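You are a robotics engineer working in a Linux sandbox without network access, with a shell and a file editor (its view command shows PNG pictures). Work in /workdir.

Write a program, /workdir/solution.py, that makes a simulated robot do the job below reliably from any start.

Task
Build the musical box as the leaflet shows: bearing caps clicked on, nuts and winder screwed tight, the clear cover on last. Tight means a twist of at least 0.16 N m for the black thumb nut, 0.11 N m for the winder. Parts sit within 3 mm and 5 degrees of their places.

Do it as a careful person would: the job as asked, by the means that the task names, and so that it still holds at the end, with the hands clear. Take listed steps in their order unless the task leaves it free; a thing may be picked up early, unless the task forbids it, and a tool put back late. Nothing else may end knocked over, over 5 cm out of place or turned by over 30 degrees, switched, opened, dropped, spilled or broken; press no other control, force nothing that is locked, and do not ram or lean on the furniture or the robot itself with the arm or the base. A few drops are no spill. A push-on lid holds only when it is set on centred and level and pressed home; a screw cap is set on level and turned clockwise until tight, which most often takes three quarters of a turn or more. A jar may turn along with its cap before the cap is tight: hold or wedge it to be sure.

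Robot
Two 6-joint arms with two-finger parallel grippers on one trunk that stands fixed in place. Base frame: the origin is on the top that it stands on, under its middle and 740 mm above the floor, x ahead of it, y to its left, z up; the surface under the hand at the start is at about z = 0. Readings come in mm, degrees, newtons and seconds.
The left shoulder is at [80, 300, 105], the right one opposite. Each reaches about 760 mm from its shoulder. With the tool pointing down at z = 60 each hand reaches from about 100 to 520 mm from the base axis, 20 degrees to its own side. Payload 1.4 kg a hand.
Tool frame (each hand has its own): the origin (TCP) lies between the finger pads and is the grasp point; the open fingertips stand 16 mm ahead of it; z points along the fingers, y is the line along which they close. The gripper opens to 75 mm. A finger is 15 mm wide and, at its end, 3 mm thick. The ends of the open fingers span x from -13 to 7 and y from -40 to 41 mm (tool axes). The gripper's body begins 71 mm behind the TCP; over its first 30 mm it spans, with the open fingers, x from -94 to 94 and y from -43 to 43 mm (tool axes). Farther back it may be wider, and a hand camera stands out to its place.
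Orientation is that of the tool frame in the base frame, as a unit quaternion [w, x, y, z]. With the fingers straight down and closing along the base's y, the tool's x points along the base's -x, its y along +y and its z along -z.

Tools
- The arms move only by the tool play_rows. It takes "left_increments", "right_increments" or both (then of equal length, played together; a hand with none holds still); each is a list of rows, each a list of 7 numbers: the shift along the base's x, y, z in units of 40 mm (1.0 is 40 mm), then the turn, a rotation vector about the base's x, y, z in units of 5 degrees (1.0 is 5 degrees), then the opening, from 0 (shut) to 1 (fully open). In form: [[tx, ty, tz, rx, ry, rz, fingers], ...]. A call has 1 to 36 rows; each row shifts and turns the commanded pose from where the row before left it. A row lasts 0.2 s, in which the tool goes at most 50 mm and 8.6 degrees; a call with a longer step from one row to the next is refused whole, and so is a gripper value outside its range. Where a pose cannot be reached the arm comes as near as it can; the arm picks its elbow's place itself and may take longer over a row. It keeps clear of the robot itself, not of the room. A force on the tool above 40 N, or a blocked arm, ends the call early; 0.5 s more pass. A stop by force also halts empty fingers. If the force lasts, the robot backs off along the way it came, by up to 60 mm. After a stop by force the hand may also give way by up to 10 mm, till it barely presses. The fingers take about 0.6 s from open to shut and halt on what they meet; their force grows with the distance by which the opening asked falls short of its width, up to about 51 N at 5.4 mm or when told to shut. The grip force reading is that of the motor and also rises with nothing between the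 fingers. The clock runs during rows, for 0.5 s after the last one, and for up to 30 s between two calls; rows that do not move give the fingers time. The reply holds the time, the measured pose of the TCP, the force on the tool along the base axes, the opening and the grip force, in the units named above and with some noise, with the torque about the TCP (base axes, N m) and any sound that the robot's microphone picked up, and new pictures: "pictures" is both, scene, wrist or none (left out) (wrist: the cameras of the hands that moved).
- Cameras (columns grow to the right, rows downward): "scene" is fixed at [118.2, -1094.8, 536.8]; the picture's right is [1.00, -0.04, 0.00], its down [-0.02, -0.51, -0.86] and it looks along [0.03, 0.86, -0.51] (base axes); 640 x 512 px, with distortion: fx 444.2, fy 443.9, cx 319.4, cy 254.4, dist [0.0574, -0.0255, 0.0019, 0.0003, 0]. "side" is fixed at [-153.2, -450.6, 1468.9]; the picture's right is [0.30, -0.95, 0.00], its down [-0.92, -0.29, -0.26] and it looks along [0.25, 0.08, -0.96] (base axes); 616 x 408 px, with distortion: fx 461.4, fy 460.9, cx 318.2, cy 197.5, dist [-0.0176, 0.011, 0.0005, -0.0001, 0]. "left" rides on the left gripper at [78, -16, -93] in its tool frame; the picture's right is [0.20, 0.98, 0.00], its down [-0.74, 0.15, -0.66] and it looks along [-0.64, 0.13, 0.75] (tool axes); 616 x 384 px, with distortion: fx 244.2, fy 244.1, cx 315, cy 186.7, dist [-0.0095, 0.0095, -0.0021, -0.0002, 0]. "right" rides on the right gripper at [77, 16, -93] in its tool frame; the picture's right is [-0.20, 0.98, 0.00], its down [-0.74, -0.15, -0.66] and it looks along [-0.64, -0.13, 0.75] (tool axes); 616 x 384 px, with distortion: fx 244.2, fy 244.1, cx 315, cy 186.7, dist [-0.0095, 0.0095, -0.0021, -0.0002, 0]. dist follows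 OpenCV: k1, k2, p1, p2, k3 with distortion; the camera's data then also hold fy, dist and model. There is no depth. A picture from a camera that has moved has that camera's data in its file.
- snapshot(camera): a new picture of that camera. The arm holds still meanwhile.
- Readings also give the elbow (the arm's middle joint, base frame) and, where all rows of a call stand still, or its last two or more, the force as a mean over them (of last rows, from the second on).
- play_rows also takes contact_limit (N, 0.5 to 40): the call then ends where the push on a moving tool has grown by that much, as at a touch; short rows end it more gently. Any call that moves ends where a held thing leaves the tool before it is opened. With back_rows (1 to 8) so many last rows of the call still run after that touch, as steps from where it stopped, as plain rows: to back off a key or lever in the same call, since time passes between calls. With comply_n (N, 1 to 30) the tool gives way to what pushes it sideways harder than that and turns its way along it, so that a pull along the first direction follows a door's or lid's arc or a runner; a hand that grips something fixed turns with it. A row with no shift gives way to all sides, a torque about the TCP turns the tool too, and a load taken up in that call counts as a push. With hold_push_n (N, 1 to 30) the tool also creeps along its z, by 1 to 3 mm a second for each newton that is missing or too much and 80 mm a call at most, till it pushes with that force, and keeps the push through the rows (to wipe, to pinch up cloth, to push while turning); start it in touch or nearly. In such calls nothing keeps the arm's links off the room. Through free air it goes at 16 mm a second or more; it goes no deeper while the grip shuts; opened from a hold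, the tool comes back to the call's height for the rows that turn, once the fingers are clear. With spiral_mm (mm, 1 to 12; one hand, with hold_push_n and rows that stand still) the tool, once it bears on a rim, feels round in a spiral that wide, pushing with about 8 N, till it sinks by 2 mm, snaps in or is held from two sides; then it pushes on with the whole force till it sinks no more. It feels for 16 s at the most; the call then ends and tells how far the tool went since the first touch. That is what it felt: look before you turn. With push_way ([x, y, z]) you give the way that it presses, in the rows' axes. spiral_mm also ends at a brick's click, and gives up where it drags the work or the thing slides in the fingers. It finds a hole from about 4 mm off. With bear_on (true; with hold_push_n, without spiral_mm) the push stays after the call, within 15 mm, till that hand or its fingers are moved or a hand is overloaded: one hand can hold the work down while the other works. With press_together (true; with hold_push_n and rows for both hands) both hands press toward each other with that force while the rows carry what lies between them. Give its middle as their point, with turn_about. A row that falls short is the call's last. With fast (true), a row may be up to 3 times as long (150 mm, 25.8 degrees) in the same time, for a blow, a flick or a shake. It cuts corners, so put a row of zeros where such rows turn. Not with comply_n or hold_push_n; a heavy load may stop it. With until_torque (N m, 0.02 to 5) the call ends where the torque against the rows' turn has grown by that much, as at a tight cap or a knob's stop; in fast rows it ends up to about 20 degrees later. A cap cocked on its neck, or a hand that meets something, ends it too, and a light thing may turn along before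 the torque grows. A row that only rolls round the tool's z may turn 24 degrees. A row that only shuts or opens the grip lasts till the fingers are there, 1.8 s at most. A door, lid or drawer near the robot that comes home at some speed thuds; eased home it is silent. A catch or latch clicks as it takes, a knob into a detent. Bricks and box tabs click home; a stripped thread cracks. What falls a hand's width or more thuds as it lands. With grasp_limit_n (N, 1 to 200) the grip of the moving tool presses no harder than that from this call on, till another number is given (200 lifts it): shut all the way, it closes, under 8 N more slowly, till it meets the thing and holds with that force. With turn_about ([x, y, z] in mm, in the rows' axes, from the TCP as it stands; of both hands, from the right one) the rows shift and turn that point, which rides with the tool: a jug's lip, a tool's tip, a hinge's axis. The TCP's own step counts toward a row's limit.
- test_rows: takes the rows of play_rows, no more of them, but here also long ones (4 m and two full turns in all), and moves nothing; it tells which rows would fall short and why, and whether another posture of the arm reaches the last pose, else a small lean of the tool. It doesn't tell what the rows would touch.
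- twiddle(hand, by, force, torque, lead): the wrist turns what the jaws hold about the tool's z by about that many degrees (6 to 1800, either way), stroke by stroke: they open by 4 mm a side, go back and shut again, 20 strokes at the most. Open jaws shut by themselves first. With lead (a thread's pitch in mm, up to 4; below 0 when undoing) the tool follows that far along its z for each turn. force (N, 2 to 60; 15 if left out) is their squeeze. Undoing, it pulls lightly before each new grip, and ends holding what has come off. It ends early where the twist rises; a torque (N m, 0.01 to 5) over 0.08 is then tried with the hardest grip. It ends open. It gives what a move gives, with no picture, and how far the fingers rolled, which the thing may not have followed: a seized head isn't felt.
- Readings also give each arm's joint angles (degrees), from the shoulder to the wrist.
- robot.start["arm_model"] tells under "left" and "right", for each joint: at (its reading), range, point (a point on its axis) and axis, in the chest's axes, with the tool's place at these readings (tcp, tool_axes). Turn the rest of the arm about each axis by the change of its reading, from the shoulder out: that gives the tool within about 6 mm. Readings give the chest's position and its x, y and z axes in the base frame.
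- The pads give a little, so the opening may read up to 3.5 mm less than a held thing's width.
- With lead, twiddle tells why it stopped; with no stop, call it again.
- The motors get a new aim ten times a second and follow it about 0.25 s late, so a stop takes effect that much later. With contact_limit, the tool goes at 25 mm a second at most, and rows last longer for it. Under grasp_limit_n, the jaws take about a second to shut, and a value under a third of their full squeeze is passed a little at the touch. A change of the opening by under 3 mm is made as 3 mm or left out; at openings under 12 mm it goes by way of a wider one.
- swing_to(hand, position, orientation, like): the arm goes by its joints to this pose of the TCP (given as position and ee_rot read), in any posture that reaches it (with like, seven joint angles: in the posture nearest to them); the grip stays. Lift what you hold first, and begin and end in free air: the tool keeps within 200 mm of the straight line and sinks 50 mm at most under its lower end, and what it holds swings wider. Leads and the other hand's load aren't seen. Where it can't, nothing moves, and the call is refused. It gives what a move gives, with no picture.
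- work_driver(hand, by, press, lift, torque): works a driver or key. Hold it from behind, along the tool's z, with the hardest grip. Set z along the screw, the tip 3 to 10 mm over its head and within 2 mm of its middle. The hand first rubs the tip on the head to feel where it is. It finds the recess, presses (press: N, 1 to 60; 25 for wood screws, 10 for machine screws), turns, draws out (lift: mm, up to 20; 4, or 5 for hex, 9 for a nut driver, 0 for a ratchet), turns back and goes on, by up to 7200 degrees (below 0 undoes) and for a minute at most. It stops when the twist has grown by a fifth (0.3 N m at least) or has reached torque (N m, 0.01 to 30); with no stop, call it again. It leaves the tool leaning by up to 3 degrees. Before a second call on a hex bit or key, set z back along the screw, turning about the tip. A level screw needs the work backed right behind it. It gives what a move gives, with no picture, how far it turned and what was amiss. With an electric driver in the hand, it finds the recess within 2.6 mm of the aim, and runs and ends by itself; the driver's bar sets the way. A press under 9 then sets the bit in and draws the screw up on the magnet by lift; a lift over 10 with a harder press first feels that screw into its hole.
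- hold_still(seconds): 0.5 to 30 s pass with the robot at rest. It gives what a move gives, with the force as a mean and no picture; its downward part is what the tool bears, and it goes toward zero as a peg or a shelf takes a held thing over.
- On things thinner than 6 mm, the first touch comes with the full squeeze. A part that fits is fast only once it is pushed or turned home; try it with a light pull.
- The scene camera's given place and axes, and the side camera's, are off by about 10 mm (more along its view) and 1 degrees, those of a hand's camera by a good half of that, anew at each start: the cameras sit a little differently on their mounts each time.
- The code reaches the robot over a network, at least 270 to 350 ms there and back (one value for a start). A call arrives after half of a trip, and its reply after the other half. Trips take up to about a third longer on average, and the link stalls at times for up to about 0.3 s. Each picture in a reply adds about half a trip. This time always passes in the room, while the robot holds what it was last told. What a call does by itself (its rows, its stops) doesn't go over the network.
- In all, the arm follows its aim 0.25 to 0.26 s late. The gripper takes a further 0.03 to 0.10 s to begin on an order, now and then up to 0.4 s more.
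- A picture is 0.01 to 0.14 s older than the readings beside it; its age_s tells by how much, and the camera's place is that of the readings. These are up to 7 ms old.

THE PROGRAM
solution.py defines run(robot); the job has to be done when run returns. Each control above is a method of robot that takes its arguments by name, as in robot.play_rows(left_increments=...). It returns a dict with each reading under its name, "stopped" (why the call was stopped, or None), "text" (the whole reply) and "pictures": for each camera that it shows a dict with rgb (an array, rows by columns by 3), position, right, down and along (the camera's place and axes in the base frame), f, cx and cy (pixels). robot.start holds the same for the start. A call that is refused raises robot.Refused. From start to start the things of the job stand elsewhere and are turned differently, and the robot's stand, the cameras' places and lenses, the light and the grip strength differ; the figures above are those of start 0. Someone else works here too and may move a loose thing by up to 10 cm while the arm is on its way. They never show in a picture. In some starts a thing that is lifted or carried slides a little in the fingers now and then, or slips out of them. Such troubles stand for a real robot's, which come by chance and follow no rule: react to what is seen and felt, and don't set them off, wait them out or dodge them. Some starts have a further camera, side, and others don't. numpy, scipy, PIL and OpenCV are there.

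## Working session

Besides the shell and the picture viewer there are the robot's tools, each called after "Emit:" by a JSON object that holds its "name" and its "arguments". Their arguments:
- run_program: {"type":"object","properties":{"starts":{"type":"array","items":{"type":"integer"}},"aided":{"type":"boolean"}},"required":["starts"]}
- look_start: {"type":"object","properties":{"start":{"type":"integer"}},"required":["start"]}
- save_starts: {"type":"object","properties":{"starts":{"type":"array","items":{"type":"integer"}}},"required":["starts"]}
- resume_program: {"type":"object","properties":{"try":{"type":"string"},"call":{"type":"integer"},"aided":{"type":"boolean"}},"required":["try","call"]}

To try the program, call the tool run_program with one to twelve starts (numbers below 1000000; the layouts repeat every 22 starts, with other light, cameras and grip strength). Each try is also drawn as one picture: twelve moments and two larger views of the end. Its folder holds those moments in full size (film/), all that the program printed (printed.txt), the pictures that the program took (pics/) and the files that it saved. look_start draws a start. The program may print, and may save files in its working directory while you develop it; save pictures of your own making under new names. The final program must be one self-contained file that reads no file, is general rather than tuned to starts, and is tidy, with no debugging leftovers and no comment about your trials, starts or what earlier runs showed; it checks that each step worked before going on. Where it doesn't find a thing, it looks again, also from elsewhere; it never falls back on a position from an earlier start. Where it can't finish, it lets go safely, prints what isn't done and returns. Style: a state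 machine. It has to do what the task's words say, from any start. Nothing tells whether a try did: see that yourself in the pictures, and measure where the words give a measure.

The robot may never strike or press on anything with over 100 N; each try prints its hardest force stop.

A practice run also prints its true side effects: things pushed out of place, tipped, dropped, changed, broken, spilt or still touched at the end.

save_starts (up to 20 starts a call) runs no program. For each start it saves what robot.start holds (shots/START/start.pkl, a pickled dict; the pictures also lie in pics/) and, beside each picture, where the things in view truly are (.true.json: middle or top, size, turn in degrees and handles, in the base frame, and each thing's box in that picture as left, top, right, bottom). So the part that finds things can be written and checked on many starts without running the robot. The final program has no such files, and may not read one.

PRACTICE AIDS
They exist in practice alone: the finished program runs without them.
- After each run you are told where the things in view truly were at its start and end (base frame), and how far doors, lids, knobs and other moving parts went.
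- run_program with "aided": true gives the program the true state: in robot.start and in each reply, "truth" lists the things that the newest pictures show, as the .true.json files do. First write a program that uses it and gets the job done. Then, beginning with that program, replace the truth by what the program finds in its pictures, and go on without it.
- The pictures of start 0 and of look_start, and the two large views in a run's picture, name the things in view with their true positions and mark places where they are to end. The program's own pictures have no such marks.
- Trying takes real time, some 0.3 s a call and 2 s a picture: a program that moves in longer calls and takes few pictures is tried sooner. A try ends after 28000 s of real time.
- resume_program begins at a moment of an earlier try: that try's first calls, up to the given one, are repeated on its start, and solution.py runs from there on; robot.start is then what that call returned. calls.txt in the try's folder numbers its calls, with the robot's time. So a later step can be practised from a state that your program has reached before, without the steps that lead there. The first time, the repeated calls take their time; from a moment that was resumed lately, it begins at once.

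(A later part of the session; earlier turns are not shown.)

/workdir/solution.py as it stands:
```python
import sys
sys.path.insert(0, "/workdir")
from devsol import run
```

```bash
cd /workdir; ls; wc -l src/*; cat dev.json; cat mk.sh; cat ed.py
```

```text
__pycache__
ba2.py
ba_base.py
cal.py
cal2.py
cal3.py
dbg.py
dev.json
dev.py
devhook.py
devsol.py
dump.py
dv.py
ed.py
exp1.py
exp2.py
exp3.py
exp4.py
exp5.py
fing.py
fing2.py
fing3.py
fm.py
hz.py
m2.py
mk.sh
mock.py
mont.py
old
parts.py
pics
runs
rv.py
shots
solution.py
src
start0
sv.py
t1.py
t10.py
t11.py
t12.py
t13.py
t14.py
t15.py
t16.py
t17.py
t18.py
t19.py
t2.py
t20.py
t21.py
t3.py
t4.py
t5.py
t6.py
t7.py
t8b.py
t9.py
tp2.py
tplan.py
truth.py
v
   152 src/a_geom.py
    90 src/b_shape.py
   192 src/c_models.py
   234 src/d_vision.py
   214 src/e_belief.py
   115 src/f_arm.py
   361 src/g_plan.py
   208 src/h_find.py
    87 src/i_eyes.py
   259 src/j_hands.py
   242 src/k_job.py
  2154 total
{"subsets":{"0":[0,1,2],"5":[7,8],"8":[3,4,5],"19":[9,10,11],"1":[0,1],"2":[7,8]}}
#!/bin/sh
cat src/[a-y]_*.py "$@" > devsol.py
printf 'import sys\nsys.path.insert(0, "/workdir")\nfrom devsol import run\n' > solution.py
def sub(f,a,b,n=1):
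    import glob
    p=glob.glob('/workdir/src/'+f+'_*.py')[0] if len(f)==1 else '/workdir/'+f
    s=open(p).read();assert s.count(a)>=1,(f,a);assert n==0 or s.count(a)==1,('many',f,a);open(p,'w').write(s.replace(a,b))
```

```bash
cd /workdir; cat src/f_*.py src/j_*.py
```

```text
# ---------------------------------------------------------------- the arms

ROW_MM, ROW_DEGREES, MOST_ROWS = 45.0, 8.0, 36


class Setback(Exception):
    """Something did not go as planned."""


def rows_needed(a, b, mm=ROW_MM):
    distance, angle = apart(a, b)
    return max(distance / mm, angle / ROW_DEGREES)


def between(a, b, share):
    return pose(spin(share * spin_of(b[:3, :3] @ a[:3, :3].T)) @ a[:3, :3], a[:3, 3] + share * (b[:3, 3] - a[:3, 3]))


class Arm:
    """One arm. Poses given to it are true ones; the belief turns them into readings.

    load is the body that it holds, grasp the grip with which it took that; clicks counts those heard during its moves."""

    def __init__(self, name, robot, belief):
        self.name, self.robot, self.belief = name, robot, belief
        self.side = 1 if name == "right" else -1
        self.slot, self.foot = belief.allot(belief.ARM_SPREAD), mirrored(shift(*COLUMN[:2]), self.side)
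        self.load, self.grasp, self.opening, self.clicks, self.believed_at = None, None, FULL_GAP, 0, np.zeros(6)
        self.note(robot.start)
        camera = robot.start["pictures"][name]
        u, _, vt = np.linalg.svd(np.array([camera["right"], camera["down"], camera["along"]], float).T)
        self.mount = inv(self.reading) @ pose(u @ vt, camera["position"])

    def note(self, reply):
        w, x, y, z = reply[self.name + "_ee_rot"]
        self.reading = pose(Rotation.from_quat([x, y, z, w]).as_matrix(), reply[self.name + "_position"])
        self.joints = joints_for(self.reading, self.side)
        if np.isnan(self.joints).any():
            self.joints = np.array(reply[self.name + "_joint angles"])[[0, 1, 3, 4, 5, 6]]
        self.gap, self.reply = reply[self.name + "_finger_gap"], reply
        self.belief.travel(self, self.joints)

    @property
    def tool(self):
        return self.belief.tool(self, self.joints)

    def holds(self, width):
        return max(2.0, width - 5.5) < self.gap < width + 4.5

    def reading_at(self, q):
        return links(q, self.side)[-1]

    def reading_for(self, T):
        q = self.belief.reading_for(self, T)
        if leeway(q) < 0.5:
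            raise Setback("the arm does not reach there")
        return self.reading_at(q)

    def play(self, readings=(), rest=1, look=False, origin=None, then=None, **options):
        """Goes through the readings, a row each, stays for some rows, and then may set another opening.

        The rows count from the origin, or else from where the tool is. Returns why it was stopped, if it was."""
        way = [self.reading if origin is None else origin, *readings]
        rows = [[*(b[:3, 3] - a[:3, 3]) / 40, *spin_of(b[:3, :3] @ a[:3, :3].T) / 5] for a, b in zip(way, way[1:])] + [[0] * 6] * rest
        rows = [[*map(float, row), self.opening / FULL_GAP] for row in rows] + ([] if then is None else [[0.0] * 6 + [then / FULL_GAP]])
        while rows:
            count = math.ceil(len(rows) / math.ceil(len(rows) / MOST_ROWS))
            if look and count == len(rows):
                options["pictures"] = "wrist"
            try:
                self.note(self.robot.play_rows(**{self.name + "_increments": rows[:count]}, **options))
            except self.robot.Refused as refusal:
                raise Setback(f"a move was refused: {refusal}") from refusal
            rows = rows[count:]
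            self.clicks += "click" in self.reply["text"].lower()
            if self.load is not None and self.opening == 0 and self.gap < max(2.0, self.grasp.width - 8):
                raise Setback("it slipped out of the fingers")
            if self.reply["stopped"]:
                return self.reply["stopped"]
            if "out of reach" in self.reply["text"] and (rows or max(apart(self.reading, way[-1])) > 2.5):
                raise Setback("the arm fell short")
        self.opening = self.opening if then is None else then
        return None

    def follow(self, postures, **options):
        """Goes from posture to posture, by the joints."""
        corners = [self.joints, *postures]
        fine = np.vstack([np.linspace(a, b, 20, endpoint=False) for a, b in zip(corners, corners[1:])] + corners[-1:])
        poses = [self.reading_at(q) for q in fine]
        gone = np.cumsum([0] + [rows_needed(a, b) for a, b in zip(poses, poses[1:])])
        marks = np.linspace(0, gone[-1], math.ceil(gone[-1] + 1e-6) + 1)[1:]
        if self.play([self.reading_at([np.interp(mark, gone, joint) for joint in fine.T]) for mark in marks], **options):
            raise Setback("the arm was stopped on its way")

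    def probe(self, T, step, **options):
        """Goes straight towards T, so many mm a row. Returns why it was stopped, if it was."""
        end = self.reading_for(T)
        count = math.ceil(rows_needed(self.reading, end, step) + 1e-6)
        return self.play([between(self.reading, end, (i + 1) / count) for i in range(count)], **options)

    def glide(self, T, step=15.0, **options):
        if self.probe(T, step, **options):
            raise Setback("the arm was stopped on its way")

    def grip(self, opening, **options):
        self.opening = float(np.clip(opening, 0, FULL_GAP))
        self.play(**options)

    def picture(self):
        """The picture that came with the last reply, or else a new one."""
        if self.name not in (self.reply.get("pictures") or {}):
            self.play(look=True)
        return Picture(self.reply["pictures"][self.name], self)


# ---------------------------------------------------------------- handling

TOUCH, CLICK_FORCES, SNUG = 5.0, (14, 25, 37), 0.08


class Hands:
    """What the two arms can do with the parts. aim is the arm and the tool's pose of the latest attempt."""

    def __init__(self, belief, eyes, room):
        self.belief, self.eyes, self.room, self.aim = belief, eyes, room, None

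    def move(self, arm, posture, **options):
        arm.follow(self.room.way(arm, posture), **options)

    def park(self, arm):
        if np.abs(arm.joints - PARKED).max() > 5:
            self.move(arm, PARKED, rest=0)

    def travel(self, arm, T, alone=True):
        """Takes the tool to T through free air. Returns the picture from there."""
        if alone:
            self.park(self.room.other(arm))
        posture = self.belief.reading_for(arm, T)
        if leeway(posture) < 1:
            raise Setback("the arm does not reach there")
        self.move(arm, posture, look=True)
        return self.eyes.look(arm)

    def creep(self, arm, T):
        """Takes the tool straight on to T, where nothing should be in the way. Returns the picture from there."""
        arm.glide(T, 5, contact_limit=TOUCH + 3, look=True)
        return self.eyes.look(arm)

    def lift(self, arm, height=HOVER):
        arm.glide(raised(arm.tool, height), look=True)
        return self.eyes.look(arm)

    @staticmethod
    def align(arm, T, tolerance):
        """Works the joints' friction off, till the pads are in line with T."""
        for _ in range(3):
            if np.linalg.norm(apply(inv(T) @ arm.tool, PAD)[:2] - PAD[:2]) < tolerance:
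                return
            arm.glide(T)

    def close_on(self, arm, body, leg):
        """Shuts the fingers; they draw the body into their middle, and leave it its other offsets."""
        off = twist_of(inv(arm.tool) @ self.belief.where(body) @ leg.twin @ leg.grip.tool)
        arm.grip(0)
        if not arm.holds(leg.grip.width):
            raise Setback("the fingers did not close on it")
        self.belief.put(body, twist(off * (1, 0, 1, 0, 1, 0)) @ inv(leg.grip.tool), IN_HAND, arm)
        arm.load, arm.grasp = body, leg.grip

    @staticmethod
    def let_go(arm, by=7.0):
        arm.load = None
        arm.grip(arm.gap + by, rest=2)

    def take(self, body, leg):
        arm, eyes = leg.arm, self.eyes

        def at(height):
            return raised(body.T @ leg.twin @ leg.grip.tool, height)

        self.aim, arm.opening = (arm, at(0)), leg.grip.opening
        picture = self.travel(arm, at(HOVER))
        self.belief.loosen(body, ON_TABLE)
        eyes.watch(picture, body)
        eyes.see_around(picture, body)
        if Bulk(arm, at(0), arm.opening).clearance(self.room.obstacles(body)) < self.room.margin - 1.5:
            raise Setback("there is no room for the fingers")
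        floor = lowest(at(0), fingertips(arm.opening))[2]
        above = min(HOVER - 8, apply(body.T, body.shape.corners)[:, 2].max() + 5 - floor)
        arm.glide(at(above), look=True)
        eyes.watch(eyes.look(arm), body)
        self.align(arm, at(above - 1), 1.2)
        if floor < 4.5:
            self.feel_table(arm, at(-floor - 7))
            eyes.watch(eyes.look(arm), body)
        if arm.probe(at(0), 5, contact_limit=TOUCH) and arm.tool[2, 3] > at(2.5)[2, 3]:
            raise Setback("the fingers met something on their way down")
        self.close_on(arm, body, leg)
        eyes.see_load(self.lift(arm, HOVER if floor < 25 else 1.5 * HOVER), body)

    def feel_table(self, arm, T):
        touched = arm.probe(T, 4, contact_limit=TOUCH, look=True)
        tip = lowest(arm.tool, fingertips(arm.gap))
        if touched and tip[2] > 5:
            raise Setback("the fingers met something on their way down")
        if touched:
            self.belief.feel(arm, tip, 0)

    def set_down(self, body, leg):
        arm, belief = body.holder, self.belief

        def at(height):
            return raised(leg.release @ inv(body.T), height)

        self.aim = (arm, at(0))
        self.eyes.see_load(self.travel(arm, at(20)), body)
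        arm.glide(at(4), 10)
        arm.probe(at(-8), 2, contact_limit=TOUCH - 1)
        off = belief.where(body)[:3, 3] - leg.release[:3, 3]
        if off[2] > 3:
            raise Setback("something is in the way of putting it down")
        belief.put(body, shift(*off[:2]) @ leg.rest, ON_TABLE)
        self.let_go(arm, 11)
        self.eyes.watch(self.lift(arm), body)

    def hand_over(self, body):
        giver, belief = body.holder, self.belief
        place, leg = meeting(self.room, giver, body, inv(body.T)) or (None, None)
        if leg is None:
            raise Setback("the hands can't meet")
        taker = leg.arm

        def at(back):
            return belief.where(body) @ leg.twin @ leg.grip.tool @ shift(z=-back)

        self.eyes.see_load(self.travel(giver, place @ inv(body.T)), body)
        taker.opening = leg.grip.opening
        picture = self.travel(taker, at(STAND_OFF), alone=False)
        held = body.T
        try:
            belief.loosen(body, variance(4, 4, 4, 3, 3, 3))
            self.eyes.see_lying(picture, body)
            if not self.eyes.see_lying(self.creep(taker, at(18)), body):
                raise Setback("the other hand does not see it")
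            self.align(taker, at(16), 0.8)
            taker.glide(at(0), 4, contact_limit=TOUCH)
            self.close_on(taker, body, leg)
        except Setback:
            taker.grip(leg.grip.opening)
            taker.glide(taker.tool @ shift(z=-STAND_OFF))
            belief.put(body, held, IN_HAND, giver)
            raise
        self.let_go(giver)
        giver.glide(giver.tool @ shift(z=-STAND_OFF))
        self.park(giver)
        self.eyes.see_load(self.eyes.look(taker), body)

    def insert(self, body, step, leg):
        """Brings the held body down into its place and lets it go there."""
        arm, belief, eyes = body.holder, self.belief, self.eyes
        seat = inv(belief.base.T) @ leg.rest

        def at(height):
            return raised(belief.base.T @ seat @ inv(body.T), height)

        def left():
            return (belief.where(body) - belief.base.T @ seat)[2, 3]

        def room_at(height):
            return Bulk(arm, at(height), arm.gap + 5).clearance(self.room.obstacles(), least=2)

        def check(picture):
            eyes.see_load(picture, body)
            eyes.see_base(picture)

        self.aim = (arm, at(step.drop))
        check(self.travel(arm, at(step.over)))
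        if room_at(step.drop) < self.room.margin - 2.5:
            raise Setback("the hand has no room there")
        check(self.creep(arm, at(step.entry + 5)))
        self.align(arm, at(step.entry + 3), 0.5)
        bottom = next((height for height in np.arange(step.drop) if room_at(height) > 0.5), step.drop)
        bottom = bottom if bottom > 6 else -3
        inside = max(bottom, step.entry - 5)
        if arm.probe(at(inside), 2, contact_limit=TOUCH + 1) and left() > inside + 2.2:
            arm.play(rest=2, hold_push_n=TOUCH + 1, spiral_mm=3, push_way=[0, 0, -1])
        if bottom + 1 < left() < step.entry - 2:
            arm.probe(raised(arm.tool, bottom - left()), 3, contact_limit=TOUCH + 1)
        if left() > max(step.drop, bottom) + 2.6:
            raise Setback("it does not go in")
        if step.clicks:
            self.push_home(arm, step)
        belief.seat(body, raised(seat, left()) if step.thread else seat)
        self.let_go(arm)

    @staticmethod
    def push_home(arm, step):
        """Pushes down, and harder and harder on a part that has yet to click."""
        for force in CLICK_FORCES if step.clicks else (2 * TOUCH,):
            if not (step.clicks and arm.clicks):
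                arm.probe(raised(arm.tool, -step.drop - 8 - force / 2), 2, contact_limit=force)

    def press(self, body, step):
        """Presses a part that stands proud down with the fingertips."""
        body.T = self.belief.where(body)
        leg = next(picks(self.room, body, KINDS[body.name].twins, KINDS[body.name].presses), None)
        if leg is None:
            raise Setback("no hand can press it down")
        arm = leg.arm

        def at(height):
            return raised(self.belief.where(body) @ leg.twin @ leg.grip.tool, height)

        self.aim, arm.opening = (arm, at(0)), leg.grip.opening
        self.eyes.see_base(self.travel(arm, at(HOVER)))
        arm.glide(at(step.drop + 5))
        self.align(arm, at(step.drop + 4), 0.8)
        self.push_home(arm, step)
        return arm

    def screw(self, body, step):
        """Turns a part down its thread, stroke by stroke, till two slow strokes in a row meet its full twist."""
        belief, thread = self.belief, step.thread
        arm, grip, low, high = self.room.stroke(body, belief.base.T @ step.seat)
        height, yaw = body.seat[2, 3] - step.seat[2, 3], bearing(body.seat[:, 0])

        def at(turned, above):
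            return raised(belief.base.T @ step.seat @ turn(2, turned) @ grip.tool, above)

        def swing(start, end, per_row, sinking):
            yaws = np.linspace(start, end, math.ceil(abs(end - start) / per_row + 1e-6) + 1)[1:]
            return [arm.reading_for(at(y, height - sinking * (0.5 + (start - y) / 360 * thread.pitch))) for y in yaws]

        yaw = high - (high - yaw) % thread.period
        self.aim, arm.opening = (arm, at(yaw, height)), grip.opening
        self.eyes.see_base(self.travel(arm, at(yaw, height + HOVER)))
        self.eyes.see_base(self.creep(arm, at(yaw, height + 13)))
        self.align(arm, at(yaw, height + 12), 0.8)
        arm.glide(at(yaw, height), 5, contact_limit=TOUCH)
        arm.grip(0)
        origin, stops = None, 0
        for _ in range(30):
            if not arm.holds(grip.width):
                raise Setback("the fingers did not close on it")
            stroke = swing(yaw, max(low, yaw - 80), 2.5, True) if stops else swing(yaw, low, 7.5, True)
            stopped = arm.play(stroke, origin=origin, until_torque=thread.torque if stops else SNUG, then=grip.opening)
            reached = high + 20 - (high + 20 - bearing((inv(at(0, 0) @ inv(grip.tool)) @ arm.tool @ inv(grip.tool))[:, 0])) % 360
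            height = max(-0.5, height - (yaw - reached) / 360 * thread.pitch)
            body.seat, stops = raised(step.seat @ turn(2, reached), height), stops + 1 if stopped else 0
            if stopped:
                arm.grip(grip.opening)
                if "torque" not in stopped:
                    raise Setback("the hand met something while turning it")
            if stops == 3:
                return arm
            yaw = high - (high - reached) % thread.period
            back = swing(reached, yaw, 22, False)
            if arm.play(back, 2, origin=None if stopped else stroke[-1], then=0, fast=True):
                raise Setback("the hand met something while turning back")
            origin = back[-1]
        raise Setback("it does not get tight")

    def back_off(self, arm):
        """Gets an arm clear after a setback; it keeps what it still holds."""
        if arm.load is not None and not arm.holds(arm.grasp.width):
            arm.load.T, arm.load.holder, arm.load = None, None, None
            self.aim = (arm, arm.tool)
        bulk = Bulk(arm, arm.tool, arm.gap, arm.load)
        if min(bulk.height(), bulk.clearance(self.room.obstacles())) < 15:
            if arm.load is None and arm.opening == 0:
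                self.let_go(arm, 12)
            arm.probe(raised(arm.tool, HOVER), 8)
```

```bash
cd /workdir; cat src/k_*.py src/i_*.py
```

```text
# ---------------------------------------------------------------- the job

SWEEPS = {"right": [polar(azimuth, 140, 170) for azimuth in (-100, -50, 0, 50, 100)] + [polar(azimuth, 330, 135) for azimuth in (70, 40, 5, -35)],
          "left": [polar(azimuth, 190, 170) for azimuth in (45, 85)]}
LARGE, MOST_SETBACKS = ("cover", "comb", "bar", "cylinder", "barrel"), 10

State = enum.Enum("State", "SURVEY CALIBRATE NEXT_STEP LOCATE PLAN GRASP HAND_OVER SET_DOWN INSERT SCREW PRESS VERIFY RECOVER FINISH DONE")


class Job:
    """The state machine. Each state is a method that returns the next state; a setback leads to RECOVER."""

    def __init__(self, robot):
        self.belief = belief = Belief()
        self.arms = [Arm(name, robot, belief) for name in ("right", "left")]
        self.eyes = Eyes(belief)
        self.room = Room(belief, self.arms, self.eyes.table)
        self.hands = Hands(belief, self.eyes, self.room)
        belief.base = belief.add("base", BASE)
        self.leaflet, self.comb_rest, self.cylinder_rest = (belief.add(name, LOOKS[name].shape) for name in ("leaflet", "comb rest", "cylinder rest"))
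        self.parts = [belief.add(step.name, KINDS[step.name].shape) for step in STEPS]
        self.steps, self.calibrated, self.setbacks, self.trouble = list(STEPS), False, 0, None
        self.part = self.leg = self.arm = self.origin = None
        self.fastened = False

    def run(self, state=State.SURVEY):
        while state is not State.DONE:
            try:
                state = getattr(self, state.name.lower())()
            except Setback as setback:
                self.trouble, self.setbacks, state = setback, self.setbacks + 1, State.RECOVER

    @property
    def step(self):
        return self.steps[0]

    # ---- looking round

    def sweep(self, arm, shifted=0):
        """Pictures of the table from an arm's side; each further sweep takes them from other places."""
        self.hands.park(self.room.other(arm))
        pictures, arm.opening = [], 0.0
        for posture in SWEEPS[arm.name]:
            self.hands.move(arm, posture + np.array([-9 * (shifted % 3), 0, 0, 0, 0, 20 * (-1) ** shifted]) * (shifted > 0), look=True)
            pictures.append(self.eyes.look(arm))
        return pictures

    def among_parts(self, places):
        """Which of some places are those where the kit's parts may lie."""
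        base = self.belief.base.T
        return self.eyes.table.holds(places) & (places[:, 1] < base[1, 3] + 130) & (places[:, 0] < base[0, 3] + 250)

    def find_parts(self, pictures):
        """Looks for the large things first, as they hide the small ones."""
        self.eyes.find([part for part in self.parts if part.name in LARGE], pictures, self.among_parts)
        comb, cylinder = (next(part.T for part in self.parts if part.name == name) for name in ("comb", "cylinder"))
        for rest, T, offset in ((self.comb_rest, comb, 20), (self.cylinder_rest, cylinder, 0)):
            if rest.T is None and T is not None:
                self.eyes.try_at(rest, flat(*apply(T, (offset, 0, 0))[:2], 0, bearing(T[:, 0])), pictures)
        self.eyes.find([self.comb_rest, self.cylinder_rest], pictures, self.among_parts)
        self.eyes.find(self.parts, pictures, self.among_parts)

    def survey(self):
        belief, eyes = self.belief, self.eyes
        for arm in self.arms:
            if arm.gap > FULL_GAP - 2:
                belief.see_fingers(arm.picture())
        pictures = [picture for arm in self.arms[::-1] for picture in self.sweep(arm, self.setbacks)]
        eyes.find([belief.base], pictures, lambda places: places[:, 0] > -60)
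        if belief.base.T is None:
            raise Setback("the base is not to be seen")
        for picture in pictures:
            eyes.table.note(picture)
        eyes.find([self.leaflet], pictures, lambda places: places[:, 0] > belief.base.T[0, 3] + 200)
        self.find_parts(pictures)
        if self.leaflet.T is None:
            edge = max(apply(body.T, body.shape.corners)[:, 0].max() for body in belief.bodies if body.T is not None)
            belief.put(self.leaflet, shift(edge + 15, belief.base.T[1, 3] - 200), ON_TABLE)
        self.leaflet.shape = LEAFLET_WALL
        self.room.fixtures.append((NEIGHBOURS, shift(*belief.base.T[:2, 3])))
        return State.CALIBRATE

    def calibrate(self):
        """Each arm looks at the base with its wrist turned in several ways, which tells how far off its readings are."""
        for arm in self.arms:
            seen = 0
            for y, roll in ((-45, -70), (45, -20), (-45, 30), (45, 75), (0, -45), (0, 50)):
                T = self.room.viewpoint(arm, apply(self.belief.base.T, (-10, y * arm.side, 40)), 100, roll) if seen < 4 else None
                if T is not None:
                    picture = self.hands.travel(arm, T)
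                    seen += self.eyes.see_base(picture)
                    self.eyes.find([part for part in self.parts if part.name == "cover"], [picture], self.among_parts)
        self.calibrated = True
        return State.NEXT_STEP

    # ---- one step of the leaflet

    def next_step(self):
        self.part, self.setbacks, self.room.margin = None, 0, 1.0
        self.room.mishaps.clear()
        return State.LOCATE if self.steps else State.FINISH

    def locate(self):
        """Chooses the part for the step, and looks for it if its place isn't known."""
        loose = [part for part in self.parts if part.name == self.step.name and part.seat is None]
        if self.part is not None and self.part.T is None:
            self.search(self.part)
        known = [part for part in loose if part.T is not None]
        if not known:
            for arm in self.arms:
                self.eyes.find(self.parts, self.sweep(arm, 1 + self.setbacks), self.among_parts)
                if any(part.T is not None for part in loose):
                    return State.LOCATE
            raise Setback("it is not to be found")
        self.part = known[self.setbacks // 3 % len(known)]
        return State.PLAN

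    def search(self, part):
        """Looks for a lost part round the place where the hand last was."""
        arm, T = self.hands.aim or (self.arms[0], self.arms[0].tool)
        for distance, roll in ((130, 0), (200, 50), (200, -50)):
            view = self.room.viewpoint(arm, T[:3, 3] * (1, 1, 0), distance, roll)
            if part.T is None and view is not None:
                self.eyes.find([part], [self.hands.travel(arm, view)], self.among_parts)

    def plan(self):
        part, holder = self.part, self.part.holder
        try:
            if part.name == "winder" and holder and not holder.grasp.fitting:
                return State.HAND_OVER
            if part.name == "winder" and not holder and part.T[2, 2] < 0.7:
                self.leg = pick_to_pass(self.room, part)
            else:
                self.leg = Route(self.room, part, self.step).legs[0]
        except Setback:
            self.room.margin -= 0.6
            if holder:
                self.hands.set_down(part, way_back(self.room, part, self.origin))
            raise
        return State.GRASP if not holder else State.INSERT if self.leg.last else State.SET_DOWN

    def grasp(self):
        self.origin = self.part.T
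        self.hands.take(self.part, self.leg)
        return State.PLAN

    def hand_over(self):
        self.hands.hand_over(self.part)
        return State.PLAN

    def set_down(self):
        self.hands.set_down(self.part, self.leg)
        return State.PLAN

    def insert(self):
        self.arm, self.fastened = self.part.holder, False
        self.arm.clicks = 0
        self.hands.insert(self.part, self.step, self.leg)
        self.hands.lift(self.arm)
        self.fastened = self.arm.clicks > 0
        return self.fastening() or State.VERIFY

    def fastening(self):
        """The state that a part in its place has yet to go through, if any."""
        return None if self.fastened else State.SCREW if self.step.thread else State.PRESS if self.step.clicks else None

    def screw(self):
        self.arm = self.hands.screw(self.part, self.step)
        self.fastened = True
        self.hands.lift(self.arm)
        return State.VERIFY

    def press(self):
        for arm in self.arms:
            arm.clicks = 0
        self.arm = self.hands.press(self.part, self.step)
        self.fastened |= self.arm.clicks > 0
        self.hands.lift(self.arm)
        return State.VERIFY

    def verify(self):
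        """Looks, if need be from several sides, whether the part sits as the leaflet shows it."""
        part, step, belief, found = self.part, self.step, self.belief, None
        for roll in (None, 0, 60, -60):
            view = self.arm.tool if roll is None else self.room.viewpoint(self.arm, belief.where(part)[:3, 3], 45 + step.over, roll)
            if view is not None:
                seen = self.eyes.inspect(self.eyes.look(self.arm) if roll is None else self.hands.travel(self.arm, view), part)
                if seen is not None and self.sits(seen):
                    if self.fastening():
                        raise Setback("it is not fast yet")
                    belief.seat(part, shift(*step.seat[:3, 3] - part.seat[:3, 3]) @ part.seat)
                    self.steps.pop(0)
                    return State.NEXT_STEP
                if seen is not None and found is not None:
                    break
                found = found if seen is None else seen
        self.trouble, self.setbacks = "it does not sit in its place", self.setbacks + 1
        if found is not None and self.setbacks <= MOST_SETBACKS and (step.thread or KINDS[part.name].presses):
            return State.SCREW if step.thread else State.PRESS
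        belief.put(part, belief.base.T @ (part.seat if found is None else found), ON_BASE)
        return State.RECOVER

    def sits(self, seen):
        off, axis = seen[:3, 3] - self.step.seat[:3, 3], X if self.step.name == "cylinder" else Z
        return np.linalg.norm(off[:2]) < 2.5 and abs(off[2]) < 2.2 and angle_between(seen[:3, :3] @ axis, self.step.seat[:3, :3] @ axis) < 4.5

    # ---- when something goes wrong, and at the end

    def recover(self):
        if self.hands.aim is not None:
            self.room.mishaps.append(self.hands.aim)
        if self.setbacks > MOST_SETBACKS:
            return State.FINISH
        for arm in self.arms:
            self.hands.back_off(arm)
        if not self.calibrated:
            return State.SURVEY if self.leaflet.shape is LEAFLET else State.CALIBRATE
        if self.part is not None and self.part.seat is not None:
            return self.fastening() or State.VERIFY
        return State.PLAN if self.part is not None and self.part.holder else State.LOCATE

    def finish(self):
        """Puts down what a hand still holds, takes both hands away and tells how things stand."""
        for arm in self.arms:
            try:
                self.hands.back_off(arm)
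                if arm.load is not None:
                    self.hands.set_down(arm.load, way_back(self.room, arm.load, self.origin))
                self.hands.park(arm)
            except Setback as setback:
                print(f"The {arm.name} arm could not get clear: {setback}.")
        if self.steps:
            print(f"Not done: {', '.join(step.name for step in self.steps)}. Stopped at the {self.step.name}: {self.trouble}.")
        else:
            print("The musical box is built.")
        return State.DONE


def run(robot):
    Job(robot).run()


# ---------------------------------------------------------------- keeping track of things

ON_TABLE = variance(4, 4, 0.2, 0.3, 0.3, 5)
IN_HAND = variance(1.0, 0.3, 0.5, 1.0, 1.5, 1.0)
SLIDING = variance(0.6, 0.05, 0.6, 0.2, 1.5, 0.2)
SLID = variance(4, 0.3, 4, 2, 12, 8)
ON_BASE = variance(0.7, 0.7, 5, 2.5, 2.5, 4)


class Eyes(Finder):
    """Keeps the belief in step with what the hands' cameras show."""

    def __init__(self, belief):
        super().__init__(belief)
        self.table = Table(belief)

    def look(self, arm):
        picture = arm.picture()
        self.table.note(picture)
        return picture

    def see_base(self, picture):
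        belief = self.belief
        fit = belief.measure(picture, belief.base)
        if fit.share > 0.1 and (fit.support < 0.45 or fit.surprise > 4):
            belief.doubt(picture.arm)
            fit = belief.measure(picture, belief.base)
        seen = fit.share > 0.1 and fit.support > 0.42
        if seen:
            belief.learn(fit)
        return seen

    def see_load(self, picture, body):
        """Measures how a body sits in the fingers, where it may have slid."""
        belief = self.belief
        belief.loosen(body, SLIDING)
        fit, wide = belief.measure(picture, body), belief.measure(picture, body, spread=SLID)
        if wide.support > fit.support + 0.08:
            belief.loosen(body, SLID)
            fit = wide
        seen = fit.share > 0.15 and fit.support > 0.38
        if seen:
            belief.learn(fit)
            self.check_ends(picture, body)
        return seen

    def see_lying(self, picture, body, least=0.6):
        """Measures a body where it is believed to lie. Tells if it is there."""
        fit = self.belief.measure(picture, body)
        seen = self.merit(picture, body, fit, on_table=False) > least * LOOKS[body.name].least
        if seen:
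            self.belief.learn(fit)
        return seen

    def see_around(self, picture, body):
        """Measures the loose things next to a body."""
        for other in self.belief.bodies:
            if (other.name != "leaflet" and other not in (body, self.belief.base) and other.T is not None
                    and other.holder is None and other.seat is None and separation(body.shape, body.T, other.shape, other.T, 60) < 60):
                self.belief.loosen(other, ON_TABLE / 4)
                self.see_lying(picture, other, 0.9)

    def watch(self, picture, body):
        """Measures the body that is about to be taken, and looks for it if it isn't there."""
        if not self.see_lying(picture, body):
            was, body.T = body.T[:3, 3], None
            self.find([body], [picture], lambda places: np.linalg.norm(places - was, axis=1) < 150)
            raise Setback("it is not where it was")
        self.check_ends(picture, body)

    def check_ends(self, picture, body):
        """Makes sure that the cylinder's gear is at the end where it is believed to be."""
        if body.name == "cylinder":
            T, others = self.belief.expect(picture, body)[0], self.belief.blockers(picture, body)
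            here, there = (likeness(picture, CYLINDER, T @ shift(x) @ twin, others, ["black"])[0] for x, twin in zip((0, -4), HALF))
            if there > here + 0.25:
                self.belief.put(body, body.T @ HALF[1], IN_HAND * 9 if body.holder else ON_TABLE, body.holder)
                raise Setback("its gear is at the other end")

    def inspect(self, picture, body):
        """Where a body that was set on the base is seen to be, in the base's frame; None if it doesn't show there."""
        self.see_base(picture)
        fit = self.belief.measure(picture, body, spread=ON_BASE)
        colour = likeness(picture, body.shape, fit.T, self.belief.blockers(picture, body))[0]
        return body.seat @ twist(fit.move) if fit.share > 0.15 and fit.support > 0.4 and colour > 0.25 else None
```

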